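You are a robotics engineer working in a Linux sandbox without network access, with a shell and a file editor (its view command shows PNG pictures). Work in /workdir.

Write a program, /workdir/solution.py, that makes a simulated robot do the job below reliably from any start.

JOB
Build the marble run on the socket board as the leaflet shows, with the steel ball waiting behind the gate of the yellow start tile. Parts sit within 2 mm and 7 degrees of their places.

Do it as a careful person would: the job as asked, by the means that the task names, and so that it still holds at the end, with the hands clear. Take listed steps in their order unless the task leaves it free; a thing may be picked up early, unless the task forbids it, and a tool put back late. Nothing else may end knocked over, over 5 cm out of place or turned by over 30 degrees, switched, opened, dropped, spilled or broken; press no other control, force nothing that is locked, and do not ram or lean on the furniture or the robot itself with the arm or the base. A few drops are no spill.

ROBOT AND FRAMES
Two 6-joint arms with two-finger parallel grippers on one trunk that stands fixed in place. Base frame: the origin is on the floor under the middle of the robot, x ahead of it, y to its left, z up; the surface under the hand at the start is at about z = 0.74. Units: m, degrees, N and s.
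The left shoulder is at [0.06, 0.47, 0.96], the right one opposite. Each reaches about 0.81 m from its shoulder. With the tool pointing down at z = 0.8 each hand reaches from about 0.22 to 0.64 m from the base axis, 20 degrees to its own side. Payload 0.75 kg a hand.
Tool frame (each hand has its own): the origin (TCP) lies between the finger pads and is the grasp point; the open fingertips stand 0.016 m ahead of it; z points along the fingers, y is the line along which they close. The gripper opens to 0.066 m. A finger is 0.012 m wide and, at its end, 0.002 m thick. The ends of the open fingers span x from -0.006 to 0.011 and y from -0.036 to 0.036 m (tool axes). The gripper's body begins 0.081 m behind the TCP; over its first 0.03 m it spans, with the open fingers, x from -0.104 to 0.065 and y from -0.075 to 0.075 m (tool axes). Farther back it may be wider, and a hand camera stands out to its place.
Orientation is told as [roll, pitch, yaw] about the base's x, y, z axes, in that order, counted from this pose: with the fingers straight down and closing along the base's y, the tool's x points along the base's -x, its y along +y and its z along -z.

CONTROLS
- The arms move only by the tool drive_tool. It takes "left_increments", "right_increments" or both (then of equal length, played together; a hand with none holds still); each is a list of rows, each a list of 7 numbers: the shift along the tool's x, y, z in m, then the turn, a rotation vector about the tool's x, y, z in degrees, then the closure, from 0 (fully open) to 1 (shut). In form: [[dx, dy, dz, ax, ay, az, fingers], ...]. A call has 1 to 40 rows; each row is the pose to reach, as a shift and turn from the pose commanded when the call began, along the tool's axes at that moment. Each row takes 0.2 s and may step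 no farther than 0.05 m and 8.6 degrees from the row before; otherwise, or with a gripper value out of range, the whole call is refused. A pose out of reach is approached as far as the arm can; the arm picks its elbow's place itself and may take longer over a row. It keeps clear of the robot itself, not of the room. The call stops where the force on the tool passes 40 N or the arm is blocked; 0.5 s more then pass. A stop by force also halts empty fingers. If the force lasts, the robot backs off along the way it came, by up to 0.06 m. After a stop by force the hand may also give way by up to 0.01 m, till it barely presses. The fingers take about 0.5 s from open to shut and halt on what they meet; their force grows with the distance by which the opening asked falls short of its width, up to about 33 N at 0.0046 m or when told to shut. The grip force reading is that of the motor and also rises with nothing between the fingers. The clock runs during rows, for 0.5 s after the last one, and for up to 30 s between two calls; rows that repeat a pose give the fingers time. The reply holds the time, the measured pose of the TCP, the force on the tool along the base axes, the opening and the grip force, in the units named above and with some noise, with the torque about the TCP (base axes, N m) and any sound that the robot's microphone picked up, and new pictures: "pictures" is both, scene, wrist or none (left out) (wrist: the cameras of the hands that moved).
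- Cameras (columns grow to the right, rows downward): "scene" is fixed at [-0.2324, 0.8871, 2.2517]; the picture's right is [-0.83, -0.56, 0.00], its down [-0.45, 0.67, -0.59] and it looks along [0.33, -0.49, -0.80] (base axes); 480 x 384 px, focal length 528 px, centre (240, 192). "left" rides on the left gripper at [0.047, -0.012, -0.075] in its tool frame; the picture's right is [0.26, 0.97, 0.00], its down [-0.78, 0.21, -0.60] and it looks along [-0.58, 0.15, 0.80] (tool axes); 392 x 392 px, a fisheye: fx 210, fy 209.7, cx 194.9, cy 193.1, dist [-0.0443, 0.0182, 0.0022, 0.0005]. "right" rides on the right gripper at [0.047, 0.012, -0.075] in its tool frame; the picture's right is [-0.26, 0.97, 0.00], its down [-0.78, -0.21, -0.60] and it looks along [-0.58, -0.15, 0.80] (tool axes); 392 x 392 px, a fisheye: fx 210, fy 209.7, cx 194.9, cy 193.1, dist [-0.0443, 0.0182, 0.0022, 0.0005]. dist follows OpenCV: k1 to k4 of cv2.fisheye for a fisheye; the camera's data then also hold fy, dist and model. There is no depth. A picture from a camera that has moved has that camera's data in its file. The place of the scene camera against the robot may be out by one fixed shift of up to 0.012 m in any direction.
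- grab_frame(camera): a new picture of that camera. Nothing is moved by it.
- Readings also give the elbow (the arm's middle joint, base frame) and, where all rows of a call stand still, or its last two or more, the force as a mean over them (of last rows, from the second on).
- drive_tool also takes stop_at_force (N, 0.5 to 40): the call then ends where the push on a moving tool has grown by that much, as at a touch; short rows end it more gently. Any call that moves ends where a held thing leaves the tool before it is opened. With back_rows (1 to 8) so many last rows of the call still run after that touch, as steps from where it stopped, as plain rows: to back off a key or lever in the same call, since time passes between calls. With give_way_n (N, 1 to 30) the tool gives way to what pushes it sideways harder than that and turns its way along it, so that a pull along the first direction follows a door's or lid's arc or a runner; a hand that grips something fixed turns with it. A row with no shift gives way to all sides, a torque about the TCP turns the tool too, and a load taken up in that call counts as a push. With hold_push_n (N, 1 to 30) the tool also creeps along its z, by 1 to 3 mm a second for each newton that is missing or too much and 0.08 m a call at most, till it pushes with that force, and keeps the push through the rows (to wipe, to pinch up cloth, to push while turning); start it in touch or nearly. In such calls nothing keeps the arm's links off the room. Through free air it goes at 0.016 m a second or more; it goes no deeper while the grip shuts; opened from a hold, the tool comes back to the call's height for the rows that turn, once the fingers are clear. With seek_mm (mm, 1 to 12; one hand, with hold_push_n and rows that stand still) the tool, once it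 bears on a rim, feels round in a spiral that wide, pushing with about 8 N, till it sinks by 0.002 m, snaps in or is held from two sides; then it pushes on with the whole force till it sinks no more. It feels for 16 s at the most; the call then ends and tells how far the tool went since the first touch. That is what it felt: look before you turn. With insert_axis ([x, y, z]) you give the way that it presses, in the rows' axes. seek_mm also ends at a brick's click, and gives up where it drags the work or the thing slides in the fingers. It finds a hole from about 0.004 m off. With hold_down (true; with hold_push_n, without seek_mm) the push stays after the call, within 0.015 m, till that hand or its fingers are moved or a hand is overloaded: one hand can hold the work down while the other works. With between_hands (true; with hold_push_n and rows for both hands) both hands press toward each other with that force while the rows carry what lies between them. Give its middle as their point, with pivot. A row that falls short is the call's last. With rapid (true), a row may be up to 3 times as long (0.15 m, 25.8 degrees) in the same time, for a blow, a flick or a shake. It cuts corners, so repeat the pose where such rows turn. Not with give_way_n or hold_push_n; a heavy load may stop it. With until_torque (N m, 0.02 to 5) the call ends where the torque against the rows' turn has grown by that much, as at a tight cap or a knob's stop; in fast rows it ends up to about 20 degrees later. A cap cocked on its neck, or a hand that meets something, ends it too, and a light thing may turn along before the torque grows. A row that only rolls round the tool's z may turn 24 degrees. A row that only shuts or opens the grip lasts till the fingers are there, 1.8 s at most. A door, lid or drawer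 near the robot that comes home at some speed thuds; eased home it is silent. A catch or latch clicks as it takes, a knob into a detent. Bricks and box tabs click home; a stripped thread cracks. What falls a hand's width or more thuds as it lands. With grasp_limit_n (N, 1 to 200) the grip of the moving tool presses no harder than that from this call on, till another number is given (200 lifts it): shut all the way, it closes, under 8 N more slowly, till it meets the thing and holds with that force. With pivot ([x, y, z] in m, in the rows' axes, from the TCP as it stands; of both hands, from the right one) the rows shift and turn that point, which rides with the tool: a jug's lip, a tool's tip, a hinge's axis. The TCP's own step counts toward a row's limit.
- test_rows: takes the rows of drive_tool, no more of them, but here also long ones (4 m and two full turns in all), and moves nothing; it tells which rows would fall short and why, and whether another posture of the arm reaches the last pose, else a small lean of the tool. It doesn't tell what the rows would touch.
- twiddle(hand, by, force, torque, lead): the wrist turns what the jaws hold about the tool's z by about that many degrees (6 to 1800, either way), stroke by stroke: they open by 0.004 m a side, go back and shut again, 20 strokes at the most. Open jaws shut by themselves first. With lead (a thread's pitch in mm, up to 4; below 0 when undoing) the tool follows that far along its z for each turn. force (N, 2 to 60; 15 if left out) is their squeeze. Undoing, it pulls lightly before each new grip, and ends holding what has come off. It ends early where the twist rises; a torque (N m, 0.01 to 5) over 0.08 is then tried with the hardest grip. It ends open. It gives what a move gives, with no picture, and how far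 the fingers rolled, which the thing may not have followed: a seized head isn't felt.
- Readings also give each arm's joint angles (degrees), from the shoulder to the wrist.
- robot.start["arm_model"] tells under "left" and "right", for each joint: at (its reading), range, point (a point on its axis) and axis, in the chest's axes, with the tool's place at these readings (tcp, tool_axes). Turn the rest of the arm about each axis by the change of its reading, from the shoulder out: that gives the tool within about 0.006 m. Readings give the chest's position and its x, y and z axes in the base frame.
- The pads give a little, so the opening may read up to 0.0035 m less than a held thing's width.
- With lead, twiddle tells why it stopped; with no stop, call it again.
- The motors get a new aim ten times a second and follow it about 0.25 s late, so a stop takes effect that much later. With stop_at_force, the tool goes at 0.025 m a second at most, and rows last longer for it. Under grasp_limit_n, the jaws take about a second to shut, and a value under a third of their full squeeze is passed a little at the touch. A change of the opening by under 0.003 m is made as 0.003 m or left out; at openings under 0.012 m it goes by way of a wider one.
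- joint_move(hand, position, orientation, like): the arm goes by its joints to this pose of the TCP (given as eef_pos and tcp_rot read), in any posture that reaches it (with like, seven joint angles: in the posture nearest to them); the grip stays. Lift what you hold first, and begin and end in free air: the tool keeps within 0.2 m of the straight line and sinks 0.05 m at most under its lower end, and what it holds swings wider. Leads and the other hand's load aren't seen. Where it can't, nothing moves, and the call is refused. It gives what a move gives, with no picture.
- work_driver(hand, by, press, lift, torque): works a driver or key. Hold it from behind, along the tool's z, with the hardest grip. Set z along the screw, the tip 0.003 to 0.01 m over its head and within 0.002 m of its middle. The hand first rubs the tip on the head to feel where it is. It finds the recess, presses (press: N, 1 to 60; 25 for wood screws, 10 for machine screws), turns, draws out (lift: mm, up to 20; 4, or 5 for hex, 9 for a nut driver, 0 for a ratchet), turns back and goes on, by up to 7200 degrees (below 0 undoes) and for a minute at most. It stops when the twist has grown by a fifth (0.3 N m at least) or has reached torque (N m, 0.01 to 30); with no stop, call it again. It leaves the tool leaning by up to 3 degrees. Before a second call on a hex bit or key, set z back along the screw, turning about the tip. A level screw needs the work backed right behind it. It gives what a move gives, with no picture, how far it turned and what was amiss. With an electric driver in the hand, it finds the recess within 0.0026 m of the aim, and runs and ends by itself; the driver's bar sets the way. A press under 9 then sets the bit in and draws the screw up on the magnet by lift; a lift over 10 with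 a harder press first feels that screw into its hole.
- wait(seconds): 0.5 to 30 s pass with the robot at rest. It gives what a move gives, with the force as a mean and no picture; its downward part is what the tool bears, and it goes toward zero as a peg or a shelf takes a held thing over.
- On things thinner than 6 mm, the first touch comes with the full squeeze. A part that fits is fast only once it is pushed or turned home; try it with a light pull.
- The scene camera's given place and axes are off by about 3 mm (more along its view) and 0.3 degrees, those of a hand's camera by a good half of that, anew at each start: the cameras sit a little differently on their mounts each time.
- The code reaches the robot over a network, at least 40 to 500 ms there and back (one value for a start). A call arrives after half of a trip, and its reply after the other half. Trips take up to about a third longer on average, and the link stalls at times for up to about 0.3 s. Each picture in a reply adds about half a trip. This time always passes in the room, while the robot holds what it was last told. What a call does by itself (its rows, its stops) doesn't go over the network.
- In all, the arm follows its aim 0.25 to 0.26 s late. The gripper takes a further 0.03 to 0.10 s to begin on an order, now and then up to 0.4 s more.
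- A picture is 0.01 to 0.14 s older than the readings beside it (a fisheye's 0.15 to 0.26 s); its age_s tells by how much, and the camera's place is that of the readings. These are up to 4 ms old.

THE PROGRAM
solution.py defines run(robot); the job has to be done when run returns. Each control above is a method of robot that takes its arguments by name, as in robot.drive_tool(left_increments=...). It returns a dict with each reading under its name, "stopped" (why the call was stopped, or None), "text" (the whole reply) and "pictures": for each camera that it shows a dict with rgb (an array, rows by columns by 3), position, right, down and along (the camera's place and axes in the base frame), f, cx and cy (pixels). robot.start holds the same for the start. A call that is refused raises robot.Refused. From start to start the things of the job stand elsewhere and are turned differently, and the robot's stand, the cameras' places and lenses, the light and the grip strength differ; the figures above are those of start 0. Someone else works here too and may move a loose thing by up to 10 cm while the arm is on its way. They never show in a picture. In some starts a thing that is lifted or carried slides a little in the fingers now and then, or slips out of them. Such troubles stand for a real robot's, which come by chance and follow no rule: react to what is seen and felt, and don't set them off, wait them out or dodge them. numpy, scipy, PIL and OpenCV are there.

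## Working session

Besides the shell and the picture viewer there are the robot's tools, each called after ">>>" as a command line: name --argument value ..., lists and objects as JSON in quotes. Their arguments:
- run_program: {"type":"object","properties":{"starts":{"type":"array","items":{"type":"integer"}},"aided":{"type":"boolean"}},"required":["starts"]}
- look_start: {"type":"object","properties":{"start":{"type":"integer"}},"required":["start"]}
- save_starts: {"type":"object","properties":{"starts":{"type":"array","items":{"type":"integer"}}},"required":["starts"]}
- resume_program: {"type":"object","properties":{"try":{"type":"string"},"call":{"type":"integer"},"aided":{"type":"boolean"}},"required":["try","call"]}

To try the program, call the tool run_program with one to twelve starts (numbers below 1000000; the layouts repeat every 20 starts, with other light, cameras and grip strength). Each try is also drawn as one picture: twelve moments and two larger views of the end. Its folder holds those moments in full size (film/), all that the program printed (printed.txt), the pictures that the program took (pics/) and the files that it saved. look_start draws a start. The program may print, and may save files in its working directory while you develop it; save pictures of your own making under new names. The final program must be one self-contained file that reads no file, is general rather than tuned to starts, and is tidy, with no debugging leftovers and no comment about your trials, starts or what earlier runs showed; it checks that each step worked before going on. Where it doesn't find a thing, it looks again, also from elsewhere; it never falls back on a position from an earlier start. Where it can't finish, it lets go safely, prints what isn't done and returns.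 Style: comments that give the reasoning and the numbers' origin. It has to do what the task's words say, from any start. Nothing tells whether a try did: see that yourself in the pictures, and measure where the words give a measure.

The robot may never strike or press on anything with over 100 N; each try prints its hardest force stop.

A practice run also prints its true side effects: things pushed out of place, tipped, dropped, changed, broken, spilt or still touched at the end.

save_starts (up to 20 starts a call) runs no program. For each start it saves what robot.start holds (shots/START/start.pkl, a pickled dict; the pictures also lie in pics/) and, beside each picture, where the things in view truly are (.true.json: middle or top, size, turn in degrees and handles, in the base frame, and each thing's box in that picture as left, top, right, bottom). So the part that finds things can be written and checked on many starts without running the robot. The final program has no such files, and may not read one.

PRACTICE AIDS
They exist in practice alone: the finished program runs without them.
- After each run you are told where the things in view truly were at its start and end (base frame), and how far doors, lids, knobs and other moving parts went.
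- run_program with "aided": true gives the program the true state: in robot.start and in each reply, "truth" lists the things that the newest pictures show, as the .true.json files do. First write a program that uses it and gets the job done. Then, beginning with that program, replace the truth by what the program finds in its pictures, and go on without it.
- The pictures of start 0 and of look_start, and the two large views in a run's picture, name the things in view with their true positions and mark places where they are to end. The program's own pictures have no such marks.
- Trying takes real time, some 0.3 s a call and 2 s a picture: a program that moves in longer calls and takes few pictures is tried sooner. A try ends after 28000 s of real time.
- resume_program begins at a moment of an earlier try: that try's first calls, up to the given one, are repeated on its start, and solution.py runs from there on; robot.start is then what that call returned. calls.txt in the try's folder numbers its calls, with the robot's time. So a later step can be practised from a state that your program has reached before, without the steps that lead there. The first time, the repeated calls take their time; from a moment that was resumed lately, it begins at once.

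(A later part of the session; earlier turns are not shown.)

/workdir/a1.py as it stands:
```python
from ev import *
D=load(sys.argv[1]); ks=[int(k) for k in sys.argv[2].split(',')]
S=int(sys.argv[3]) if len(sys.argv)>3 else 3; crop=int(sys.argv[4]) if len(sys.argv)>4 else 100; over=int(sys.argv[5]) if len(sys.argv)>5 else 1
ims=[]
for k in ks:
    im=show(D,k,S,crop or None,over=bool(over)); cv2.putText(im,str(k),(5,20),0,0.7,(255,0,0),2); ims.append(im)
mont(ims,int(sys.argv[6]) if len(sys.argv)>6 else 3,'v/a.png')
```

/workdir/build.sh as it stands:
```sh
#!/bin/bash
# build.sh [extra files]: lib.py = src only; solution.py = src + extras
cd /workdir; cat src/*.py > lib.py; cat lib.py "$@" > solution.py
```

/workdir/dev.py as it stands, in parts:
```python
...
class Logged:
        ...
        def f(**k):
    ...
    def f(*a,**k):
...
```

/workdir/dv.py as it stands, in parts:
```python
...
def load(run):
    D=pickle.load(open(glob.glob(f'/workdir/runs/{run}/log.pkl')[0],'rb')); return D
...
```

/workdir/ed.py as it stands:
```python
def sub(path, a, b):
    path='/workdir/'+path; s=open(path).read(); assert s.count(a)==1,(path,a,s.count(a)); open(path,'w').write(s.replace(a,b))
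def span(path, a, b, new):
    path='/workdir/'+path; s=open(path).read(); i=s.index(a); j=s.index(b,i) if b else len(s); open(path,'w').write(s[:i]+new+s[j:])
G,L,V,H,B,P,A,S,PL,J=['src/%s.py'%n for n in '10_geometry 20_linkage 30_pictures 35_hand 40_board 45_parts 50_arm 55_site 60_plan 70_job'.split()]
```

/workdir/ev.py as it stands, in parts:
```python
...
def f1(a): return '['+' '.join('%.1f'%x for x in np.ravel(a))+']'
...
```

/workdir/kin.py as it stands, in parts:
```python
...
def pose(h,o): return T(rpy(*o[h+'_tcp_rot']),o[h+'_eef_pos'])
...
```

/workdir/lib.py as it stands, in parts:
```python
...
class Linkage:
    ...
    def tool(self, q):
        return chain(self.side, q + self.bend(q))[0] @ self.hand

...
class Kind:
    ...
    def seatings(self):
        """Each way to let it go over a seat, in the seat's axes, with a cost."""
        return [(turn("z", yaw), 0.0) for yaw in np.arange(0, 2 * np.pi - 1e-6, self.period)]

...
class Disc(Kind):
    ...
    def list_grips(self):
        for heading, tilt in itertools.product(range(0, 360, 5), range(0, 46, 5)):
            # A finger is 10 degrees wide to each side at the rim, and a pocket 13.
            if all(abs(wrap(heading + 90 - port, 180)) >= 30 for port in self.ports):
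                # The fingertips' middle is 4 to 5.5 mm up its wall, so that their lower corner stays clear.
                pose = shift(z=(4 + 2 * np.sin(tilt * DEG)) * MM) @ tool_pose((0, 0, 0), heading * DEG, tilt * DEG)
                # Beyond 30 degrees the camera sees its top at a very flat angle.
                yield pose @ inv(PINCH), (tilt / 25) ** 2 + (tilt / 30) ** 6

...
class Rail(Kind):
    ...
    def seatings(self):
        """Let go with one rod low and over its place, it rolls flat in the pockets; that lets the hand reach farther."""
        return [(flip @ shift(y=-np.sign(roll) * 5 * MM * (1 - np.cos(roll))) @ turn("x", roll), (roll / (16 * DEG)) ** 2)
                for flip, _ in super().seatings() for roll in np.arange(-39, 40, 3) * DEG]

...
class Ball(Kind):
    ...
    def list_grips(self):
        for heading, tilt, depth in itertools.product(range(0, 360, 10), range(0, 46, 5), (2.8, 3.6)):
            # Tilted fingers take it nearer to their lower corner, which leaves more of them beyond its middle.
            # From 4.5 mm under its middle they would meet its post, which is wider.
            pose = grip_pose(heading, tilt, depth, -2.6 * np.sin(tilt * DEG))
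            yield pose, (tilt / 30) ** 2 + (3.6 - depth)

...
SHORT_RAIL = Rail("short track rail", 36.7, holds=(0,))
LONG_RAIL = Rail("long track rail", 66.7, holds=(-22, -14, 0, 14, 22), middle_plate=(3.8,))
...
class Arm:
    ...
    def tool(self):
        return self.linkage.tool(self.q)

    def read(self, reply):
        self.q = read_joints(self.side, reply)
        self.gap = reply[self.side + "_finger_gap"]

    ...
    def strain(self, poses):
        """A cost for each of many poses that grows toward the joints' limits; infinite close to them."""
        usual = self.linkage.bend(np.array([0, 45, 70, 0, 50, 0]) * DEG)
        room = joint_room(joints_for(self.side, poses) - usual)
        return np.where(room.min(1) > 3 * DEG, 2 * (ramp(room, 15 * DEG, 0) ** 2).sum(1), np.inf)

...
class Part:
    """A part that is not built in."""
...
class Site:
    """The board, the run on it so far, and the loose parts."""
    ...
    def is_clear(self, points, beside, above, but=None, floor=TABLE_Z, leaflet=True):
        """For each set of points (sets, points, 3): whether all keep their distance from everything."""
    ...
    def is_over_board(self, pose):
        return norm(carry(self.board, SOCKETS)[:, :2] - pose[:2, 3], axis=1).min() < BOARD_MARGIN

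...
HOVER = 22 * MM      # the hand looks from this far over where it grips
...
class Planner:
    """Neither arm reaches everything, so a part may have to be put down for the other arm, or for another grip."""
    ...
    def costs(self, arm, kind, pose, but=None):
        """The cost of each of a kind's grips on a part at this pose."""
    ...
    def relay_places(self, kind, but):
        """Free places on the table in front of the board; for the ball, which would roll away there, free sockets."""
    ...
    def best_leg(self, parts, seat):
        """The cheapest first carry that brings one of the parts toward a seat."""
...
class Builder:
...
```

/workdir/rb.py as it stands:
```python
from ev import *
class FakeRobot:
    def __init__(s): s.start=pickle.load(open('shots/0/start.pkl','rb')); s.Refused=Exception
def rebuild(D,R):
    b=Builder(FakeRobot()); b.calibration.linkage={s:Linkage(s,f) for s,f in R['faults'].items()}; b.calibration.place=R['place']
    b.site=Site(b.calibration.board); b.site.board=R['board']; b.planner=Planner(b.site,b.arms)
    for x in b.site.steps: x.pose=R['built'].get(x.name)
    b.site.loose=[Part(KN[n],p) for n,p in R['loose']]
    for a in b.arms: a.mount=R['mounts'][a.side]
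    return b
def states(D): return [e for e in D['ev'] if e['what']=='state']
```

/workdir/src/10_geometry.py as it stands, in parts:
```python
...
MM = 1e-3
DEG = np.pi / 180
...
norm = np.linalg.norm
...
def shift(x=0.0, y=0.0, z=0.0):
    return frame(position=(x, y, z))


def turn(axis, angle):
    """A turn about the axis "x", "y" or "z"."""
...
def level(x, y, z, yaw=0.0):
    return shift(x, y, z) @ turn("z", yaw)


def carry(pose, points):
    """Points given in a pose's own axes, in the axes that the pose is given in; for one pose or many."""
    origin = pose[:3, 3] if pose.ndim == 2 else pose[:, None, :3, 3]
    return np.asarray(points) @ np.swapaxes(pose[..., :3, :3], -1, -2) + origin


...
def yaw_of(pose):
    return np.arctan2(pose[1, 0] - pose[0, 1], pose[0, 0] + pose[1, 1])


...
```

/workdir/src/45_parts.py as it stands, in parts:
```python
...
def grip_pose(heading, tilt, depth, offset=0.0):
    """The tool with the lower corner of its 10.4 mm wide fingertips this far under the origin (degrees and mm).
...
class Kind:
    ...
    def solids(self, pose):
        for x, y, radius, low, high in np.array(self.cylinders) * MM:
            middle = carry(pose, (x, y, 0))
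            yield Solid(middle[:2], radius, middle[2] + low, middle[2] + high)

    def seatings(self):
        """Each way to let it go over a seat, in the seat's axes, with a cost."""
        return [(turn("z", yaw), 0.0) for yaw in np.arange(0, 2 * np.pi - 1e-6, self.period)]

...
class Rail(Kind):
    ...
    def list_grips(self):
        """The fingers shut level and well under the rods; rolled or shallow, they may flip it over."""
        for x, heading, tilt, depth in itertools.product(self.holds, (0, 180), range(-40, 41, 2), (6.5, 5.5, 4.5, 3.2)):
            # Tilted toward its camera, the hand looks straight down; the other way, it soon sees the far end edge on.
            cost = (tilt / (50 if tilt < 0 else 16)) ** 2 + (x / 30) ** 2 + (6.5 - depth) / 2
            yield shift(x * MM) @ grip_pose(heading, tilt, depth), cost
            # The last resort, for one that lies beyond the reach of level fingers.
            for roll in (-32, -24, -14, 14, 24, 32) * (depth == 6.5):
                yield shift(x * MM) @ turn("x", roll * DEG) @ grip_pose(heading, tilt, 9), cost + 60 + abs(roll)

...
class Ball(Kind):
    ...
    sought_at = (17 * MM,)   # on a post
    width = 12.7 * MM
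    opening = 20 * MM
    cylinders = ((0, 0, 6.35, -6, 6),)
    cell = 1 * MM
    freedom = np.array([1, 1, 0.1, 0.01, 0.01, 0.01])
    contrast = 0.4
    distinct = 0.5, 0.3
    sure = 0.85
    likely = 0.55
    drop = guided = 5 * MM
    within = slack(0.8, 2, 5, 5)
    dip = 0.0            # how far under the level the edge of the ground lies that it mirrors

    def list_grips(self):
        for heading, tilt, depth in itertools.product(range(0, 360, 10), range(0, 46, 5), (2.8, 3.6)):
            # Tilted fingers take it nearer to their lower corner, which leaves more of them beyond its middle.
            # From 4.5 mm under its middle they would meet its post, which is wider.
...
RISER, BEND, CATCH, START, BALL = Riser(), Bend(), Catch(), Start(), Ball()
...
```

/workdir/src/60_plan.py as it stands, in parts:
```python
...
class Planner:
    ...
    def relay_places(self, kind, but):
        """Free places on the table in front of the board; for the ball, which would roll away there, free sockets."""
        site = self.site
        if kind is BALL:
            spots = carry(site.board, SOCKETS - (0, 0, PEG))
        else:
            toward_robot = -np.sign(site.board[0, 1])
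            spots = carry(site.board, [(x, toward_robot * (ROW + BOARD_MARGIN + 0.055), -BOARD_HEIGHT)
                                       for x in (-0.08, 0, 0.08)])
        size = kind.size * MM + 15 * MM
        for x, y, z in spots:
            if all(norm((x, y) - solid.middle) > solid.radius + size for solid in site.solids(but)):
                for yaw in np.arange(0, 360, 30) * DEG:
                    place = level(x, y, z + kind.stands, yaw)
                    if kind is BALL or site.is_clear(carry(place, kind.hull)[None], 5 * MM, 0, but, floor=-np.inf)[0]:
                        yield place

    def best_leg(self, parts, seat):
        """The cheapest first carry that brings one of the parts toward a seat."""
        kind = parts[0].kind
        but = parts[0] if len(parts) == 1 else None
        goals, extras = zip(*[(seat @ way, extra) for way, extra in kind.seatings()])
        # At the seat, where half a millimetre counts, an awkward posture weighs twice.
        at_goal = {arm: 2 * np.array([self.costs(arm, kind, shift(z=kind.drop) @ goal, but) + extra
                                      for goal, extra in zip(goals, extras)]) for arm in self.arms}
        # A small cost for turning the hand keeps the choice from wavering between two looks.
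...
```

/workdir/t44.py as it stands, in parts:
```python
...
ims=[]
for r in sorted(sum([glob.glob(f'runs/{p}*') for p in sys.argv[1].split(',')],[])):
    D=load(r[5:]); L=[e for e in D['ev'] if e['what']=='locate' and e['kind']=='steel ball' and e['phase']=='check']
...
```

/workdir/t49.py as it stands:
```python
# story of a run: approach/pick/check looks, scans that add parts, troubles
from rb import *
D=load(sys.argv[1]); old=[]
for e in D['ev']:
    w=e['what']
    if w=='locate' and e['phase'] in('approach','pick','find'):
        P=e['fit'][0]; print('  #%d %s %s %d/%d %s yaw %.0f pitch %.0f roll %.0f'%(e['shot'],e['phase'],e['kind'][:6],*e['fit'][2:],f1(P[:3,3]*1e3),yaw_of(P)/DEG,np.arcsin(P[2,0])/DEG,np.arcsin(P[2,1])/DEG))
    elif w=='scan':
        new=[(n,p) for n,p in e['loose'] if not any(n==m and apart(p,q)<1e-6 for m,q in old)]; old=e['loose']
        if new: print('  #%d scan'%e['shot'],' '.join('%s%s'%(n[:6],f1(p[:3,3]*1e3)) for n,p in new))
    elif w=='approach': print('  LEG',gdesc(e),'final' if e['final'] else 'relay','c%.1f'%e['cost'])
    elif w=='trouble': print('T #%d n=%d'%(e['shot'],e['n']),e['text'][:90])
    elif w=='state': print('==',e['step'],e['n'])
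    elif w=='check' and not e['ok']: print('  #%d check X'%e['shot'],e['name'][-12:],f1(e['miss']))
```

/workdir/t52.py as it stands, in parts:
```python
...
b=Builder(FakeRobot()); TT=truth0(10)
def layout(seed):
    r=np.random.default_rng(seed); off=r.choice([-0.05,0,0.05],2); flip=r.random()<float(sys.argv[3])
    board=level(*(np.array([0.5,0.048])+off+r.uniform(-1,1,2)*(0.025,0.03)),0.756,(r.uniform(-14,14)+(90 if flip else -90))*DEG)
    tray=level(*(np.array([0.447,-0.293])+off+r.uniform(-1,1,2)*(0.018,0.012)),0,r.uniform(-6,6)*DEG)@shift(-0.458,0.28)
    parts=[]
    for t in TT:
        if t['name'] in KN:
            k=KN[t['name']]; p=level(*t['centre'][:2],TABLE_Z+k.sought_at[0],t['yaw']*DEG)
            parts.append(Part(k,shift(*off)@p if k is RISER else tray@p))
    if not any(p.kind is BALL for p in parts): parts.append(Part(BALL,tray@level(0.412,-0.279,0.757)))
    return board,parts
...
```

```bash
cd /workdir && export OMP_NUM_THREADS=1 OPENBLAS_NUM_THREADS=1; cat > t53.py <<'EOF'
import sys
seed=int(sys.argv[1]); sys.argv=['',0,0,sys.argv[2]]
exec(open('t52.py').read())
board,parts=layout(seed); b.site=S=Site(board); b.planner=P=Planner(S,b.arms); S.loose=parts
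for x in S.steps:
    seat=S.board@x.seat(); parts=[p for p in S.loose if p.kind is x.kind]
    try:
        leg=P.best_leg(parts,seat)
    except Trouble:
        k=x.kind; print(x.name,f1(seat[:3,3]*1e3),yaw_of(seat)/DEG,'part',f1(parts[0].pose[:3,3]*1e3),yaw_of(parts[0].pose)/DEG)
        for arm in b.arms:
            c=np.array([P.costs(arm,k,shift(z=k.drop)@seat@w,parts[0])+e for w,e in k.seatings()])
            st=np.array([arm.strain(seat@w@k.grips) for w,e in k.seatings()])
            p=P.costs(arm,k,parts[0].pose,parts[0])
            print(arm.side,'goal',c.min(),np.isfinite(c).any(0).sum(),'strain',np.isfinite(st).any(0).sum(),'part',p.min(),np.isfinite(p).sum())
            pl=list(P.relay_places(k,parts[0])); print(' places',len(pl))
            ly=np.array([P.costs(arm,k,q,parts[0]) for q in pl]); print(' lying',np.isfinite(ly).sum(1)); print(' with part',np.isfinite(ly+p).sum(1)); print(' with goal',np.isfinite(ly+c.min(0)).sum(1))
        leg=None
    S.loose.remove(leg.part if leg else parts[0]); x.pose=x.seat()
EOF
timeout 200 python3 t53.py 115 1; timeout 200 python3 t53.py 124 1
```

```text
the rail from tower 2 to 3 [451.8 129.8 780.6] 76.02160989996977 part [546.3 -240.1 754.0] -91.0831370344548
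right goal 2.4206935480140173 232 strain 226 part 0.0 697
 places 8
 lying [11 35  0  0 11 35  0  0]
 with part [0 0 0 0 0 0 0 0]
 with goal [11 18  0  0 11 18  0  0]
left goal 0.0 4088 strain 4100 part inf 0
 places 8
 lying [724 708 624 271 724 708 624 271]
 with part [0 0 0 0 0 0 0 0]
 with goal [724 708 624 271 724 708 624 271]
the rail from tower 2 to 3 [521.6 108.9 780.6] 94.35542266015106 part [625.7 -246.6 754.0] -88.93623348238592
right goal 6.854657372249083 300 strain 282 part inf 0
 places 6
 lying [50 12  0 50 12  0]
 with part [0 0 0 0 0 0]
 with goal [12 11  0 12 11  0]
left goal 0.0008109020745152755 3944 strain 4100 part inf 0
 places 6
 lying [692 541 344 692 541 344]
 with part [0 0 0 0 0 0]
 with goal [687 541 344 687 541 344]
```

```bash
cd /workdir && export OMP_NUM_THREADS=1 OPENBLAS_NUM_THREADS=1; cat > t54.py <<'EOF'
from rb import *
b=Builder(FakeRobot()); arm=b.arms[0]; k=LONG_RAIL
b.site=S=Site(level(0.55,0.1,0.756,-90*DEG)); P=Planner(S,b.arms)
def desc(tool): 
    z=tool[:3,2]; return 'roll%3.0f tilt%3.0f'%(np.degrees(np.arcsin(tool[2,1])),np.degrees(np.arcsin(-tool[2,0])))
for y in (-330,-280,-240,-230):
  for x in (590,600,610,615,620,625,630,640):
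    pose=level(x*MM,y*MM,0.754,-89*DEG); part=Part(k,pose)
    S.loose=[part,Part(SHORT_RAIL,pose@shift(0.052,-0.046)),Part(SHORT_RAIL,pose@shift(-0.052,-0.046))]
    tools=pose@k.grips; st=np.maximum(arm.strain(tools),arm.strain(shift(z=HOVER)@tools)); c=P.costs(arm,k,pose,part); i=np.argmin(c)
    print(x,y,'strain ok',np.isfinite(st).sum(),'clear',np.isfinite(c).sum(),'cost %.1f'%c.min(),desc(tools[i]),f1(k.grips[i][:3,3]*1e3))
EOF
timeout 200 python3 t54.py
```

```text
590 -330 strain ok 2569 clear 321 cost 0.0 roll  0 tilt -2 [-3.9 0.0 9.8]
600 -330 strain ok 2368 clear 225 cost 0.1 roll  0 tilt -2 [-3.9 0.0 9.8]
610 -330 strain ok 2224 clear 134 cost 0.4 roll  0 tilt  6 [-16.5 0.0 10.6]
615 -330 strain ok 2121 clear 89 cost 0.7 roll  0 tilt  6 [-16.5 0.0 10.6]
620 -330 strain ok 2036 clear 45 cost 1.2 roll  0 tilt  6 [-16.5 0.0 10.6]
625 -330 strain ok 1908 clear 6 cost 1.9 roll  0 tilt  6 [-16.5 0.0 10.6]
630 -330 strain ok 1773 clear 0 cost inf roll  0 tilt-40 [-11.4 0.0 7.0]
640 -330 strain ok 1092 clear 0 cost inf roll  0 tilt-40 [-11.4 0.0 7.0]
590 -280 strain ok 2161 clear 419 cost 0.1 roll  0 tilt -2 [3.9 0.0 9.8]
600 -280 strain ok 2032 clear 295 cost 0.3 roll  0 tilt -2 [17.9 0.0 9.8]
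610 -280 strain ok 1852 clear 133 cost 0.8 roll  0 tilt  6 [19.5 0.0 10.6]
615 -280 strain ok 1755 clear 68 cost 1.3 roll  0 tilt  6 [19.5 0.0 10.6]
620 -280 strain ok 1655 clear 21 cost 2.0 roll  0 tilt  6 [19.5 0.0 10.6]
625 -280 strain ok 1522 clear 0 cost inf roll  0 tilt-40 [-11.4 0.0 7.0]
630 -280 strain ok 1333 clear 0 cost inf roll  0 tilt-40 [-11.4 0.0 7.0]
640 -280 strain ok 936 clear 0 cost inf roll  0 tilt-40 [-11.4 0.0 7.0]
590 -240 strain ok 1883 clear 410 cost 0.4 roll  0 tilt  8 [11.9 0.0 10.9]
600 -240 strain ok 1698 clear 259 cost 0.8 roll  0 tilt 12 [12.7 0.0 11.3]
610 -240 strain ok 1519 clear 161 cost 1.5 roll  0 tilt 16 [13.6 0.0 11.6]
615 -240 strain ok 1408 clear 110 cost 2.1 roll  0 tilt 16 [13.6 0.0 11.6]
620 -240 strain ok 1306 clear 77 cost 3.0 roll  0 tilt 26 [1.9 -0.0 12.0]
625 -240 strain ok 1087 clear 8 cost 4.0 roll  0 tilt 28 [2.3 -0.0 12.0]
630 -240 strain ok 895 clear 0 cost inf roll  0 tilt-40 [-11.4 0.0 7.0]
640 -240 strain ok 840 clear 0 cost inf roll  0 tilt-40 [-11.4 0.0 7.0]
590 -230 strain ok 1782 clear 422 cost 0.5 roll  0 tilt 10 [12.3 0.0 11.1]
600 -230 strain ok 1632 clear 303 cost 1.0 roll  0 tilt 14 [13.1 0.0 11.4]
610 -230 strain ok 1430 clear 182 cost 1.7 roll  0 tilt 18 [22.0 -0.0 11.7]
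615 -230 strain ok 1338 clear 142 cost 2.3 roll  0 tilt 18 [22.0 -0.0 11.7]
620 -230 strain ok 1173 clear 73 cost 3.0 roll  0 tilt 24 [15.4 -0.0 12.0]
625 -230 strain ok 988 clear 6 cost 4.9 roll  0 tilt 32 [4.5 -0.0 14.0]
630 -230 strain ok 828 clear 0 cost inf roll  0 tilt-40 [-11.4 0.0 7.0]
640 -230 strain ok 809 clear 0 cost inf roll  0 tilt-40 [-11.4 0.0 7.0]
```

```bash
cd /workdir && export OMP_NUM_THREADS=1 OPENBLAS_NUM_THREADS=1; cat > t55.py <<'EOF'
from ev import *
import collections
A=collections.defaultdict(list)
for r in sorted(sum([glob.glob(f'runs/{p}*') for p in sys.argv[1].split(',')],[])):
    D=load(r[5:])
    for e in D['ev']:
        if e['what']=='locate' and e['fit'][3]>0 and e['phase']!='scan':
            A[e['kind'],e['phase']].append((e['fit'][2]/e['fit'][3],r[5:].replace('_start','/'),e['shot']))
for k in sorted(A):
    v=sorted(A[k]); print('%-18s %-10s n=%4d med %.2f low:'%(*k,len(v),v[len(v)//2][0]),' '.join('%.2f(%s#%d)'%x for x in v[:5]))
EOF
timeout 500 python3 t55.py 029,031,033; timeout 100 python3 a1.py 033_start186 127,134,135 5 45 1 3 && echo ok
```

```text
long track rail    approach   n=  44 med 0.86 low: 0.73(033/186#111) 0.74(033/188#89) 0.78(031/163#95) 0.78(031/168#100) 0.78(033/186#114)
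long track rail    check      n=  73 med 0.85 low: 0.66(033/182#140) 0.67(029/142#114) 0.69(029/142#146) 0.71(033/194#104) 0.73(033/194#136)
long track rail    insert     n=  75 med 0.78 low: 0.64(029/141#108) 0.64(033/194#101) 0.64(033/194#103) 0.65(033/182#107) 0.65(031/168#102)
long track rail    pick       n=  42 med 0.85 low: 0.70(031/173#100) 0.72(031/168#98) 0.76(033/194#100) 0.77(031/176#102) 0.77(033/188#87)
long track rail    put_down   n=  10 med 0.85 low: 0.75(031/168#99) 0.78(031/170#94) 0.78(033/186#113) 0.81(031/163#97) 0.81(031/164#103)
orange catch tile  approach   n=  34 med 1.00 low: 0.97(033/194#84) 0.99(029/159#90) 0.99(031/177#91) 0.99(031/168#83) 1.00(029/140#83)
orange catch tile  check      n=  33 med 0.97 low: 0.93(031/176#77) 0.95(031/168#88) 0.95(031/170#83) 0.95(033/189#96) 0.96(029/147#96)
orange catch tile  insert     n=  74 med 0.97 low: 0.87(033/188#74) 0.91(031/168#85) 0.91(029/142#97) 0.92(033/183#80) 0.92(029/141#100)
orange catch tile  pick       n=  34 med 0.98 low: 0.95(029/154#77) 0.95(033/189#93) 0.96(033/186#93) 0.97(031/164#83) 0.97(033/180#89)
orange catch tile  put_down   n=   2 med 0.98 low: 0.95(033/186#91) 0.98(031/166#93)
orange catch tile  straighten n=  32 med 0.99 low: 0.94(033/199#119) 0.95(029/149#124) 0.96(031/164#134) 0.96(033/187#123) 0.96(029/140#133)
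orange catch tile  track_seat n= 141 med 0.98 low: 0.86(033/183#93) 0.89(033/204#98) 0.90(029/149#112) 0.90(033/181#109) 0.90(033/189#113)
short track rail   approach   n=  97 med 0.88 low: 0.76(029/154#103) 0.76(031/163#106) 0.78(029/142#123) 0.78(033/181#100) 0.80(029/141#113)
short track rail   check      n= 144 med 0.88 low: 0.69(033/186#109) 0.72(031/164#121) 0.72(031/178#114) 0.74(033/182#122) 0.75(029/141#141)
short track rail   insert     n= 141 med 0.74 low: 0.54(031/164#118) 0.56(031/175#109) 0.56(033/188#104) 0.60(031/164#119) 0.60(031/176#115)
short track rail   pick       n=  95 med 0.86 low: 0.70(033/182#119) 0.70(031/175#105) 0.71(029/154#96) 0.71(033/189#111) 0.72(029/142#124)
short track rail   put_down   n=  32 med 0.83 low: 0.68(031/173#107) 0.75(033/181#99) 0.75(029/154#102) 0.76(031/171#112) 0.76(031/175#106)
steel ball         approach   n= 118 med 0.88 low: 0.54(029/140#115) 0.54(033/186#127) 0.58(031/168#194) 0.58(031/178#115) 0.58(033/180#119)
steel ball         check      n=  69 med 0.79 low: 0.46(031/173#128) 0.46(033/189#121) 0.58(029/141#133) 0.58(033/181#120) 0.62(033/185#127)
teal riser         approach   n= 297 med 1.00 low: 0.03(031/173#52) 0.04(031/178#28) 0.09(031/177#34) 0.11(033/194#51) 0.13(033/185#61)
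teal riser         check      n= 282 med 0.97 low: 0.74(031/163#20) 0.78(031/176#39) 0.78(033/183#20) 0.79(033/181#31) 0.80(029/154#38)
teal riser         insert     n= 630 med 0.87 low: 0.58(031/176#19) 0.65(031/176#20) 0.66(031/176#21) 0.67(031/178#19) 0.69(031/176#30)
teal riser         pick       n= 287 med 0.96 low: 0.69(031/176#18) 0.70(031/168#41) 0.71(033/189#22) 0.72(033/181#23) 0.72(029/154#35)
teal riser         put_down   n=  29 med 0.94 low: 0.76(031/166#44) 0.82(033/186#45) 0.83(031/171#33) 0.83(031/166#18) 0.84(033/199#18)
white bend tile    approach   n= 100 med 1.00 low: 0.22(029/147#62) 0.93(031/166#85) 0.96(029/140#78) 0.96(031/163#61) 0.97(033/181#68)
white bend tile    check      n=  70 med 0.97 low: 0.83(031/171#86) 0.89(031/164#81) 0.89(031/163#76) 0.90(033/194#83) 0.90(031/175#80)
white bend tile    insert     n= 165 med 0.93 low: 0.79(029/141#83) 0.80(033/194#82) 0.81(031/178#86) 0.81(029/154#72) 0.82(033/194#81)
white bend tile    pick       n=  99 med 0.98 low: 0.87(033/183#63) 0.88(029/142#83) 0.90(029/141#81) 0.90(033/181#69) 0.91(031/171#88)
white bend tile    put_down   n=  34 med 0.99 low: 0.95(033/185#76) 0.96(033/188#66) 0.97(031/175#75) 0.97(033/199#70) 0.97(033/181#67)
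white bend tile    straighten n=  64 med 0.98 low: 0.84(029/145#124) 0.87(031/171#129) 0.91(033/194#130) 0.93(029/154#119) 0.94(033/185#130)
white bend tile    track_seat n= 576 med 0.97 low: 0.30(033/181#109) 0.41(031/164#120) 0.58(031/173#112) 0.59(031/173#114) 0.61(031/173#113)
yellow start tile  approach   n=  64 med 0.96 low: 0.89(031/176#87) 0.90(033/204#89) 0.90(029/145#83) 0.91(033/182#98) 0.91(033/180#96)
yellow start tile  check      n=  36 med 0.93 low: 0.86(031/175#93) 0.88(033/187#91) 0.89(033/186#83) 0.89(031/168#190) 0.89(031/166#84)
yellow start tile  insert     n=  69 med 0.90 low: 0.74(031/175#92) 0.75(031/175#91) 0.77(031/171#97) 0.81(031/168#95) 0.81(033/188#82)
yellow start tile  pick       n=  64 med 0.94 low: 0.78(033/186#80) 0.81(033/181#79) 0.81(033/189#88) 0.83(033/181#82) 0.86(029/141#94)
yellow start tile  put_down   n=  31 med 0.92 low: 0.83(033/186#78) 0.87(031/171#94) 0.87(033/181#80) 0.87(029/145#85) 0.88(031/175#88)
yellow start tile  straighten n=  34 med 0.94 low: 0.86(033/186#141) 0.89(033/186#140) 0.89(031/168#207) 0.90(031/178#128) 0.90(031/172#117)
yellow start tile  track_seat n= 282 med 0.95 low: 0.78(033/180#127) 0.78(029/149#119) 0.80(029/141#132) 0.81(031/163#121) 0.81(031/170#123)
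ok
```

View /workdir/v/a.png

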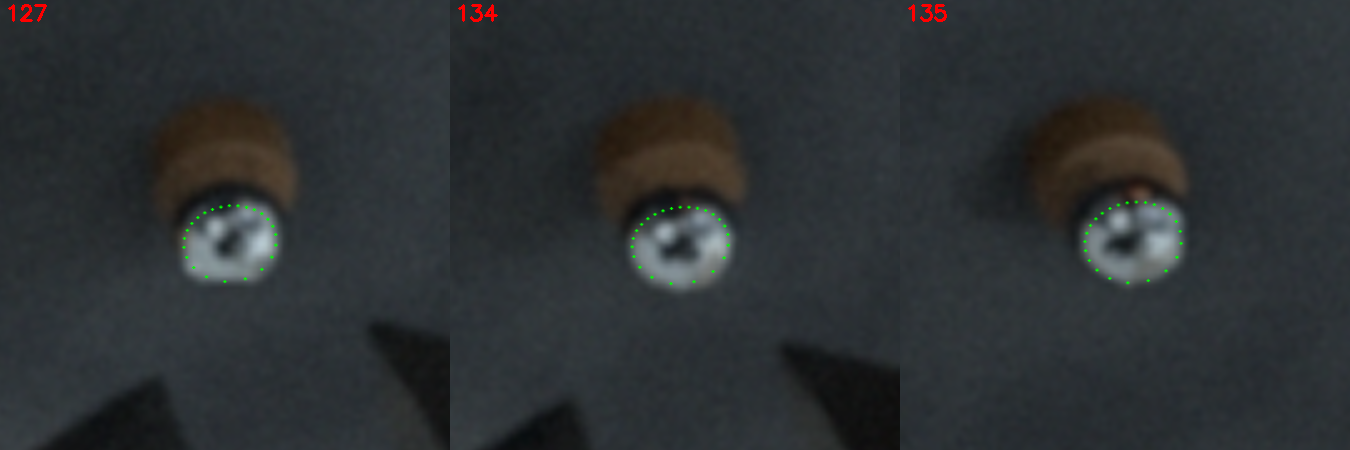

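```bash
cd /workdir && export OMP_NUM_THREADS=1 OPENBLAS_NUM_THREADS=1; cat > t56.py <<'EOF'
from rb import *
import glob
for r in sorted(glob.glob('runs/0[23]*')):
    try: D=pickle.load(open(r+'/log.pkl','rb'))
    except Exception: continue
    L=D['log']
    for i,(n,name,tag,k,o) in enumerate(L):
        if o.get('stopped') and 'left the tool' in str(o['stopped']):
            side=list(k)[0].split('_')[0]
            j=max(j for j in range(i) if L[j][1]=='drive_tool' and L[j][2][1]=='pick' and L[j][3][list(L[j][3])[0]][0][6]==1 and L[j-1][4].get(side+'_finger_gap',0)>L[j][4][side+'_finger_gap']+0.003)
            picks=sum(e['what']=='pick' and e['n']<=n for e in D['ev'])
            print(r[5:],tag,'pick no',picks,'clock %.0f'%o['clock'],'since grip %.1f s'%(o['clock']-L[j][4]['clock']),'from',L[j][4][side+'_eef_pos'],'at',o[side+'_eef_pos'])
EOF
timeout 500 python3 t56.py; timeout 100 python3 t49.py 033_start182 | sed -n '/start tile/,/rail from tower 2/p' | cut -c1-170 | head -30
```

```text
026_start138 ('the white bend tile of tower 2', 'insert') pick no 12 clock 463 since grip 9.1 s from [0.314, -0.0068, 0.762] at [0.484, 0.1836, 0.8272]
029_start140 ('riser 2 of tower 1', 'insert') pick no 7 clock 230 since grip 5.2 s from [0.3486, 0.3173, 0.7668] at [0.4454, 0.1762, 0.806]
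029_start142 ('riser 1 of tower 3', 'put_down') pick no 1 clock 84 since grip 5.8 s from [0.4756, 0.2831, 0.7674] at [0.442, 0.1356, 0.7959]
029_start159 ('riser 1 of tower 3', 'insert') pick no 2 clock 120 since grip 5.7 s from [0.3187, 0.0304, 0.7666] at [0.5096, -0.0665, 0.8014]
033_start182 ('the yellow start tile of tower 1', 'put_down') pick no 14 clock 428 since grip 4.5 s from [0.3913, -0.4121, 0.7672] at [0.4686, -0.2393, 0.8089]
== the yellow start tile of tower 1 300
  #86 approach yellow 102/105 [397.6 -405.3 747.5] yaw -12 pitch 0 roll 0
  LEG R10 relay c5.5
  #87 pick yellow 89/93 [398.1 -404.9 765.2] yaw -13 pitch 3 roll -3
T #87 n=310 the right arm was stopped: stopped in row 9 (right hand): the held thing left the tool; th
== the yellow start tile of tower 1 332
  #93 scan yellow[465.2 -276.9 747.8] long t[600.5 -343.4 753.9] short [550.6 -293.6 755.9] steel [444.0 -350.8 757.0]
  #94 scan short [558.0 -397.9 753.4]
  #95 approach yellow 98/104 [466.5 -275.7 747.6] yaw 20 pitch 0 roll 0
  LEG R10 relay c5.5
  #96 pick yellow 88/91 [466.0 -274.4 769.2] yaw 21 pitch 1 roll 1
== the yellow start tile of tower 1 352
  #98 approach yellow 89/98 [414.1 -3.3 743.4] yaw 60 pitch -0 roll 0
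  LEG L10 final c0.3
  #99 pick yellow 84/91 [415.2 -2.7 764.1] yaw 60 pitch 0 roll -0
== the rail from tower 2 to 3 375
```

```bash
cd /workdir && export OMP_NUM_THREADS=1 OPENBLAS_NUM_THREADS=1; python3 - <<'EOF'
from ed import *
span(P,'''        """The fingers shut level and well under the rods;''','''    def seatings(self):
        """Let go with one rod low''','''        """The fingers shut about level and well under the rods; much rolled or shallow, they may flip it over."""
        for x, heading, tilt, depth in itertools.product(self.holds, (0, 180), range(-40, 41, 2), (6.5, 5.5, 4.5, 3.2)):
            # Tilted toward its camera, the hand looks straight down; the other way, it soon sees the far end edge on.
            cost = (tilt / (50 if tilt < 0 else 16)) ** 2 + (x / 30) ** 2 + (6.5 - depth) / 2
            # A roll is the last resort, for one beyond the reach of level fingers: 4 degrees reach 15 mm farther.
            for roll in (0, -4, 4, -8, 8) if depth == 6.5 else (0,):
                yield shift(x * MM) @ turn("x", roll * DEG) @ grip_pose(heading, tilt, depth), cost + 3 * abs(roll)

''')
span(PL,'''        size = kind.size * MM + 15 * MM
''','''    def best_leg(''','''        others = site.solids(but)
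        for (x, y, z), yaw in itertools.product(spots, np.arange(0, 360, 30) * DEG):
            place = level(x, y, z + kind.stands, yaw)
            has_room = all(norm(own.middle - other.middle) > own.radius + other.radius + 15 * MM
                           for own in kind.solids(place) for other in others)
            if has_room and (kind is BALL or site.is_clear(carry(place, kind.hull)[None], 5 * MM, 0, but, floor=-np.inf)[0]):
                yield place

''')
sub(P,'''    sure = 0.85
    likely = 0.55''','''    sure = 0.85
    likely = 0.5''')
EOF
cat ed.py; sed -n '/def list_grips/,/def leans/p' src/45_parts.py | tail -22; sed -n '/def relay_places/,/def best_leg/p' src/60_plan.py; ./build.sh dev.py; timeout 200 python3 t54.py | awk 'NR%8>=4 || NR%8==0'
```

```text
def sub(path, a, b):
    path='/workdir/'+path; s=open(path).read(); assert s.count(a)==1,(path,a,s.count(a)); open(path,'w').write(s.replace(a,b))
def span(path, a, b, new):
    path='/workdir/'+path; s=open(path).read(); i=s.index(a); j=s.index(b,i) if b else len(s); open(path,'w').write(s[:i]+new+s[j:])
G,L,V,H,B,P,A,S,PL,J=['src/%s.py'%n for n in '10_geometry 20_linkage 30_pictures 35_hand 40_board 45_parts 50_arm 55_site 60_plan 70_job'.split()]
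    x, y = plan_grid(kind.size + 15, kind.cell / MM)
    answers = []
    for yaw in kind.stencil_yaws:
        pairs = kind.zones(x * np.cos(yaw) + y * np.sin(yaw), y * np.cos(yaw) - x * np.sin(yaw))
        stencil = np.mean([inside / inside.sum() - outside / outside.sum() for inside, outside in pairs], 0)
        answers.append(cv2.filter2D(tint, -1, np.float32(stencil), borderType=cv2.BORDER_CONSTANT))
    answer, best_yaw = np.max(answers, 0), np.argmax(answers, 0)
    while answer.max() > kind.contrast:
        row, column = np.unravel_index(np.argmax(answer), answer.shape)
        yield level(*points[row, column, :2], height, kind.stencil_yaws[best_yaw[row, column]])
        cv2.circle(answer, (int(column), int(row)), int(kind.width / kind.cell), 0.0, -1)


def stands_out(shot, kind, pose):
    """The least contrast among a kind's pairs of zones at a pose; what is hidden counts against it."""
    reach = kind.size + 30
    colours, shown, _ = shot.plan(pose @ shift(z=kind.face), reach * MM, kind.cell)
    tint = kind.tint(colours)
    return min(np.where(shown, tint, 0)[inside].mean() - np.where(shown, tint, 1)[outside].mean()
               for inside, outside in kind.zones(*plan_grid(reach, kind.cell / MM)))


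    def relay_places(self, kind, but):
        """Free places on the table in front of the board; for the ball, which would roll away there, free sockets."""
        site = self.site
        if kind is BALL:
            spots = carry(site.board, SOCKETS - (0, 0, PEG))
        else:
            toward_robot = -np.sign(site.board[0, 1])
            spots = carry(site.board, [(x, toward_robot * (ROW + BOARD_MARGIN + 0.055), -BOARD_HEIGHT)
                                       for x in (-0.08, 0, 0.08)])
        others = site.solids(but)
        for (x, y, z), yaw in itertools.product(spots, np.arange(0, 360, 30) * DEG):
            place = level(x, y, z + kind.stands, yaw)
            has_room = all(norm(own.middle - other.middle) > own.radius + other.radius + 15 * MM
                           for own in kind.solids(place) for other in others)
            if has_room and (kind is BALL or site.is_clear(carry(place, kind.hull)[None], 5 * MM, 0, but, floor=-np.inf)[0]):
                yield place

    def best_leg(self, parts, seat):
615 -330 strain ok 1861 clear 215 cost 0.7 roll  0 tilt  6 [-16.5 0.0 10.6]
620 -330 strain ok 1710 clear 150 cost 1.2 roll  0 tilt  6 [-16.5 0.0 10.6]
625 -330 strain ok 1458 clear 88 cost 1.9 roll  0 tilt  6 [-16.5 0.0 10.6]
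630 -330 strain ok 1265 clear 66 cost 6.9 roll -4 tilt  4 [-16.9 -0.7 10.3]
640 -330 strain ok 514 clear 25 cost 12.6 roll -8 tilt  2 [-17.2 -1.4 10.0]
615 -280 strain ok 1382 clear 240 cost 1.3 roll  0 tilt  6 [19.5 0.0 10.6]
620 -280 strain ok 1195 clear 153 cost 2.0 roll  0 tilt  6 [19.5 0.0 10.6]
625 -280 strain ok 1004 clear 97 cost 6.9 roll  4 tilt -2 [25.9 -0.7 9.8]
630 -280 strain ok 798 clear 68 cost 7.5 roll  4 tilt -2 [25.9 -0.7 9.8]
640 -280 strain ok 325 clear 19 cost 13.2 roll -8 tilt  2 [18.8 -1.4 10.0]
615 -240 strain ok 949 clear 279 cost 2.1 roll  0 tilt 16 [13.6 0.0 11.6]
620 -240 strain ok 801 clear 214 cost 3.0 roll  0 tilt 26 [1.9 -0.0 12.0]
625 -240 strain ok 568 clear 122 cost 4.0 roll  0 tilt 28 [2.3 -0.0 12.0]
630 -240 strain ok 343 clear 87 cost 8.2 roll -4 tilt 16 [13.6 -0.8 11.6]
640 -240 strain ok 173 clear 37 cost 13.7 roll -8 tilt 16 [13.6 -1.6 11.5]
615 -230 strain ok 866 clear 334 cost 2.3 roll  0 tilt 18 [22.0 -0.0 11.7]
620 -230 strain ok 673 clear 231 cost 3.0 roll  0 tilt 24 [15.4 -0.0 12.0]
625 -230 strain ok 463 clear 133 cost 4.9 roll  0 tilt 32 [4.5 -0.0 14.0]
630 -230 strain ok 278 clear 101 cost 8.4 roll -4 tilt 18 [22.0 -0.8 11.7]
640 -230 strain ok 136 clear 43 cost 13.9 roll -8 tilt 18 [22.0 -1.6 11.6]
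```

```bash
cd /workdir && export OMP_NUM_THREADS=1 OPENBLAS_NUM_THREADS=1; sed -e 's/off=r.choice(\[-0.05,0,0.05\],2);/off=r.choice([-0.05,0,0.05],2); off[0]=0.05;/' -e 's/np.array(\[0.5,0.048\])+off+r.uniform(-1,1,2)\*(0.025,0.03)/np.array([0.5,0.04])+off+r.uniform(-1,1,2)*(0.016,0.023)/' t52.py > t57.py; (timeout 560 python3 t57.py 200 245 0 > o1.txt &) ; timeout 560 python3 t57.py 300 335 1 > o2.txt; sleep 60; echo normal; wc -l o1.txt; awk 'NF>4' o1.txt; echo flipped; wc -l o2.txt; awk 'NF>4' o2.txt
```

```text
normal
45 o1.txt
201 [549.6 94.2] -85 r1/3:L45(c25) bend/3:R45(c27) nogrip3
204 [553.8 27.3] -104 R23:R45(c15)
205 [560.3 75.8] -92 r1/3:L10R40(c16) bend/3:R40(c15)
206 [565.9 81.8] -79 r1/3:NONE bend/3:NONE nogrip3
207 [562.3 -6.5] -81 R23:R42(c15)
208 [540.6 92.2] -78 r1/3:L40(c16) bend/3:R10L45(c26) R23:NONE nogrip3
211 [540.7 46.6] -95 R23:R43(c17)
213 [546.9 35.2] -93 R23:R45(c17)
215 [565.8 106.2] -89 r1/3:L45(c26) bend/3:R15L45(c25) nogrip3
216 [545.2 94.4] -85 r1/3:L40(c16) bend/3:R45(c26)
217 [557.4 97.2] -94 r1/3:L40(c17) bend/3:R15L40(c17) R23:NONE
218 [559.6 96.3] -100 r1/3:L40(c16) bend/3:R40(c15)
220 [562.7 109.2] -95 r1/3:L40(c16) bend/3:R15L40(c15) R23:NONE nogrip3
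222 [557.1 56.9] -79 r1/3:L5R45(c26) bend/3:R45(c26)
223 [555.6 81.3] -84 r1/3:NONE bend/3:R45(c26)
226 [564.4 105.2] -87 r1/3:L45(c26) bend/3:R15L45(c25) nogrip3
229 [534.2 80.9] -87 r1/3:L40(c16)
230 [563.2 12.7] -93 R23:R45(c17)
232 [551.6 29.4] -94 R23:R46(c16)
236 [563.4 100.8] -93 r1/3:L45(c26) bend/3:R15L45(c25) nogrip3
238 [564.5 44.3] -80 r1/3:L5R45(c25) bend/3:R40(c17)
flipped
35 o2.txt
315 [544.3 101.0] 104 r1/1:L0R45(c26) r2/1:L0R45(c25) r3/1:L0R45(c25) r4/1:L0R45(c24) start/1:R10R45(c23)
316 [564.8 90.8] 79 R23:NONE
328 [558.6 97.8] 99 r1/1:L0R40(c17) r2/1:L0R40(c16) r3/1:L0R40(c16) r4/1:L0R40(c15) start/1:R10R40(c15)
333 [551.8 104.1] 103 r1/1:L0R45(c27) r2/1:L0R45(c26) r3/1:L0R45(c25) r4/1:L0R45(c25) start/1:R10R45(c24) ball:NONE
```

```bash
cd /workdir && export OMP_NUM_THREADS=1 OPENBLAS_NUM_THREADS=1; sed -i "s/open('t52.py')/open('t57.py')/" t53.py; (timeout 200 python3 t53.py 217 0; timeout 200 python3 t53.py 316 1 ) 2>&1 | cut -c1-200 > o1.txt & (timeout 200 python3 t53.py 220 0;  timeout 200 python3 t53.py 333 1) 2>&1 | cut -c1-200 | head -24 > o2.txt; wait; cat o1.txt o2.txt; python3 - <<'EOF'
from rb import *
for s in range(20):
    import json,glob
    for f in glob.glob(f'shots/{s}/**/*.true.json',recursive=True):
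        d=json.load(open(f)); d=d if isinstance(d,list) else d.get('things',d)
        for t in d:
            if 'tray' in t['name'] and s<2: print(t)
EOF
```

```text
the rail from tower 2 to 3 [609.2 93.2 780.6] -94.4321439617765 part [624.4 -231.7 754.0] -87.41020254405062
right goal inf 0 strain 0 part 7.906049633932451 136
 places 20
 lying [  0   0   0   0   0   0   0   0  57  31   0  57  31   0 126 319 179 126 319 179]
 with part [0 0 0 0 0 0 0 0 0 0 0 0 0 0 0 0 0 0 0 0]
 with goal [0 0 0 0 0 0 0 0 0 0 0 0 0 0 0 0 0 0 0 0]
left goal 2.087872469232066 2900 strain 3280 part inf 0
 places 20
 lying [523 527 531 610 523 527 531 610 723 500 348 723 500 348 510 431 206 510 431 206]
 with part [0 0 0 0 0 0 0 0 0 0 0 0 0 0 0 0 0 0 0 0]
 with goal [479 483 509 581 479 483 509 581 672 496 346 672 496 346 494 415 202 494 415 202]
the rail from tower 2 to 3 [513.8 100.6 780.6] 79.07135698037261 part [620.3 -234.6 754.0] -85.34959343835541
right goal 4.241695140869776 280 strain 264 part 7.669333850815931 180
 places 20
 lying [114 283   1 114 283   1  37   0   0  37   0   0   0   0   0   0   0   0   0   0]
 with part [0 0 0 0 0 0 0 0 0 0 0 0 0 0 0 0 0 0 0 0]
 with goal [ 0 42  0  0 42  0 16  0  0 16  0  0  0  0  0  0  0  0  0  0]
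left goal 0.014470961065440375 3250 strain 3280 part inf 0
 places 20
 lying [534 510 203 534 510 203 725 617 356 725 617 356 680 820 747 607 680 820 747 607]
 with part [0 0 0 0 0 0 0 0 0 0 0 0 0 0 0 0 0 0 0 0]
 with goal [534 510 203 534 510 203 725 617 356 725 617 356 680 820 747 607 680 820 747 607]
the rail from tower 2 to 3 [614.5 104.9 780.6] -94.75001184442681 part [618.6 -227.7 754.0] -84.28135736619014
right goal inf 0 strain 0 part 7.916608288780828 124
 places 20
 lying [  0   0   0   0   0   0   0   0  36   8   0  36   8   0 118 262  17 118 262  17]
 with part [0 0 0 0 0 0 0 0 0 0 0 0 0 0 0 0 0 0 0 0]
 with goal [0 0 0 0 0 0 0 0 0 0 0 0 0 0 0 0 0 0 0 0]
left goal 2.0479175133521244 2918 strain 3280 part inf 0
 places 20
 lying [523 525 536 629 523 525 536 629 727 516 377 727 516 377 550 469 222 550 469 222]
 with part [0 0 0 0 0 0 0 0 0 0 0 0 0 0 0 0 0 0 0 0]
 with goal [481 483 514 597 481 483 514 597 677 513 377 677 513 377 535 454 219 535 454 219]
the ball behind the gate [644.7 -32.5 811.5] 163.19319731956185 part [455.3 -235.9 757.0] 0.9757335223886159
right goal inf 0 strain 0 part 0.0 592
 places 84
 lying [0 0 0 0 0 0 0 0 0 0 0 0 0 0 0 0 0 0 0 0 0 0 0 0 0 0 0 0 0 0 0 0 0 0 0 0 0 0 0 0 0 0 0 0 0 0 0 0 0 0 0 0 0 0 0 0 0 0 0 0 0 0 0 0 0 0 0 0 0 0 0 0 0 0 0 0 0 0 0 0 0 0 0 0]
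 with part [0 0 0 0 0 0 0 0 0 0 0 0 0 0 0 0 0 0 0 0 0 0 0 0 0 0 0 0 0 0 0 0 0 0 0 0 0 0 0 0 0 0 0 0 0 0 0 0 0 0 0 0 0 0 0 0 0 0 0 0 0 0 0 0 0 0 0 0 0 0 0 0 0 0 0 0 0 0 0 0 0 0 0 0]
 with goal [0 0 0 0 0 0 0 0 0 0 0 0 0 0 0 0 0 0 0 0 0 0 0 0 0 0 0 0 0 0 0 0 0 0 0 0 0 0 0 0 0 0 0 0 0 0 0 0 0 0 0 0 0 0 0 0 0 0 0 0 0 0 0 0 0 0 0 0 0 0 0 0 0 0 0 0 0 0 0 0 0 0 0 0]
left goal inf 0 strain 0 part inf 0
 places 84
 lying [  0   0   0   0   0   0   0   0   0   0   0   0  42  42  42  42  42  42  42  42  42  42  42  42  97  97  97  97  97  97  97  97  97  97  97  97 180 180 180 180 180 180 180 180 180 180 180 180 
  13  13  13  13  13  13  13  13  13  13  13  91  91  91  91  91  91  91  91  91  91  91  91 170 170 170 170 170 170 170 170 170 170 170 170]
 with part [0 0 0 0 0 0 0 0 0 0 0 0 0 0 0 0 0 0 0 0 0 0 0 0 0 0 0 0 0 0 0 0 0 0 0 0 0 0 0 0 0 0 0 0 0 0 0 0 0 0 0 0 0 0 0 0 0 0 0 0 0 0 0 0 0 0 0 0 0 0 0 0 0 0 0 0 0 0 0 0 0 0 0 0]
 with goal [0 0 0 0 0 0 0 0 0 0 0 0 0 0 0 0 0 0 0 0 0 0 0 0 0 0 0 0 0 0 0 0 0 0 0 0 0 0 0 0 0 0 0 0 0 0 0 0 0 0 0 0 0 0 0 0 0 0 0 0 0 0 0 0 0 0 0 0 0 0 0 0 0 0 0 0 0 0 0 0 0 0 0 0]
```

```bash
cd /workdir && export OMP_NUM_THREADS=1 OPENBLAS_NUM_THREADS=1; python3 - <<'EOF'
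from ed import *
sub(P,'''            # A roll is the last resort, for one beyond the reach of level fingers: 4 degrees reach 15 mm farther.
            for roll in (0, -4, 4, -8, 8) if depth == 6.5 else (0,):''','''            # A roll is the last resort, for one beyond the reach of level fingers: 5 degrees reach 19 mm farther.
            for roll in (0, -5, 5):''')
sub(P,'''itertools.product(range(0, 360, 5), range(0, 46, 5)):''','''itertools.product(range(0, 360, 5), range(0, 51, 5)):''')
sub(P,'''itertools.product(range(0, 360, 10), range(0, 46, 5), (2.8, 3.6)):''','''itertools.product(range(0, 360, 10), range(0, 51, 5), (2.8, 3.6)):''')
EOF
./build.sh dev.py; (for s in 201 206 208 215 217 220 223 226 236; do timeout 200 python3 t57.py $s $((s+1)) 0; done > o1.txt &) ; for s in 315 316 333; do timeout 200 python3 t57.py $s $((s+1)) 1; done; for s in 115 124; do timeout 200 python3 t52.py $s $((s+1)) 1; done;  timeout 200 python3 t52.py 4 5 0; sleep 45; cat o1.txt; cat res.py
```

```text
315 [544.3 101.0] 104 r1/1:L0R45(c26) r2/1:L0R45(c25) r3/1:L0R45(c25) r4/1:L0R45(c24) start/1:R10R45(c23)
316 [564.8 90.8] 79 
333 [551.8 104.1] 103 r1/1:L0R45(c27) r2/1:L0R45(c26) r3/1:L0R45(c25) r4/1:L0R45(c25) start/1:R10R45(c24)
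115 [502.2 117.3] 76 
124 [573.5 112.9] 94 r1/1:L10R45(c27) r2/1:L10R45(c26) r3/1:L10R45(c25) r4/1:L10R45(c25) start/1:R20R45(c24)
  4 [573.8 72.9] -87 r1/3:NONE bend/3:R50(c43)
201 [549.6 94.2] -85 r1/3:L45(c25) bend/3:R45(c27)
206 [565.9 81.8] -79 r1/3:NONE bend/3:NONE nogrip3
208 [540.6 92.2] -78 r1/3:L40(c16) bend/3:R10L45(c26) nogrip3
215 [565.8 106.2] -89 r1/3:L45(c26) bend/3:R15L45(c25) nogrip3
217 [557.4 97.2] -94 r1/3:L40(c17) bend/3:R15L40(c17)
220 [562.7 109.2] -95 r1/3:L40(c16) bend/3:R15L40(c15)
223 [555.6 81.3] -84 r1/3:L0R50(c44) bend/3:R45(c26)
226 [564.4 105.2] -87 r1/3:L45(c26) bend/3:R15L45(c25) nogrip3
236 [563.4 100.8] -93 r1/3:L45(c26) bend/3:R15L45(c25)
# res.py RUN PATTERN [k]: write resume.py with the state at the k-th carry whose step matches
from ev import *
import base64, zlib
def plain(x):
    if isinstance(x,np.ndarray): return x.tolist()
    if isinstance(x,dict): return {k:plain(v) for k,v in x.items()}
    if isinstance(x,(list,tuple)): return [plain(v) for v in x]
    if isinstance(x,np.generic): return x.item()
    return x
D=load(sys.argv[1]); k=int(sys.argv[3]) if len(sys.argv)>3 else 0
S=[e for e in D['ev'] if e['what']=='state' and sys.argv[2] in e['step']]
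if S: R=S[k]
else:
    R=dict([e for e in D['ev'] if e['what']=='build_in'][-1]); C=Calibration(); last=None; R['mounts']={}
    for i,e in enumerate(D['shots']):
        if e['tag'][1]!='calibrate': continue
        side=e['side']; mount=R['mounts'][side]=[x['mount'] for x in D['shots'][i+1:] if x['side']==side][0]
        s=mk(e); s.eye=C.linkage[side].tool(e['q'])@mount
        f=search_board(s) if side!=last else fit_edges(s,C.board,SOCKET_EDGES,slack(10,10,3,3),(10,7,5,3,2,1.5)); last=side
        C.add(side,e['q'],f)
    R.update(faults={s:l.faults for s,l in C.linkage.items()},place=C.place,tries={},closure=dict(left=0,right=0),busy=[D['shots'][R['shot']]['side']],loose=[])
open('resume.py','w').write('RESUME[0]=%r\n'%base64.b64encode(zlib.compress(pickle.dumps(plain(R),2))).decode()); print('call',R['n'],R['step'])
```

```bash
cd /workdir && export OMP_NUM_THREADS=1 OPENBLAS_NUM_THREADS=1; python3 res.py 033_start183 'riser 1 of tower 3'; cat >> resume.py <<'EOF'
ONLY[0]='riser 1 of tower 3'; LOOPS[0]=2
_costs=Planner.costs
def costs(self,arm,kind,pose,but=None):
    c=_costs(self,arm,kind,pose,but)
    if pose[0,3]>0.58 and self.site.is_over_board(pose): c=c+1000*(-kind.grips[:,2,2]>np.cos(48*DEG))
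    return c
Planner.costs=costs
EOF
./build.sh dev.py resume.py
```

```text
call 35 riser 1 of tower 3
```

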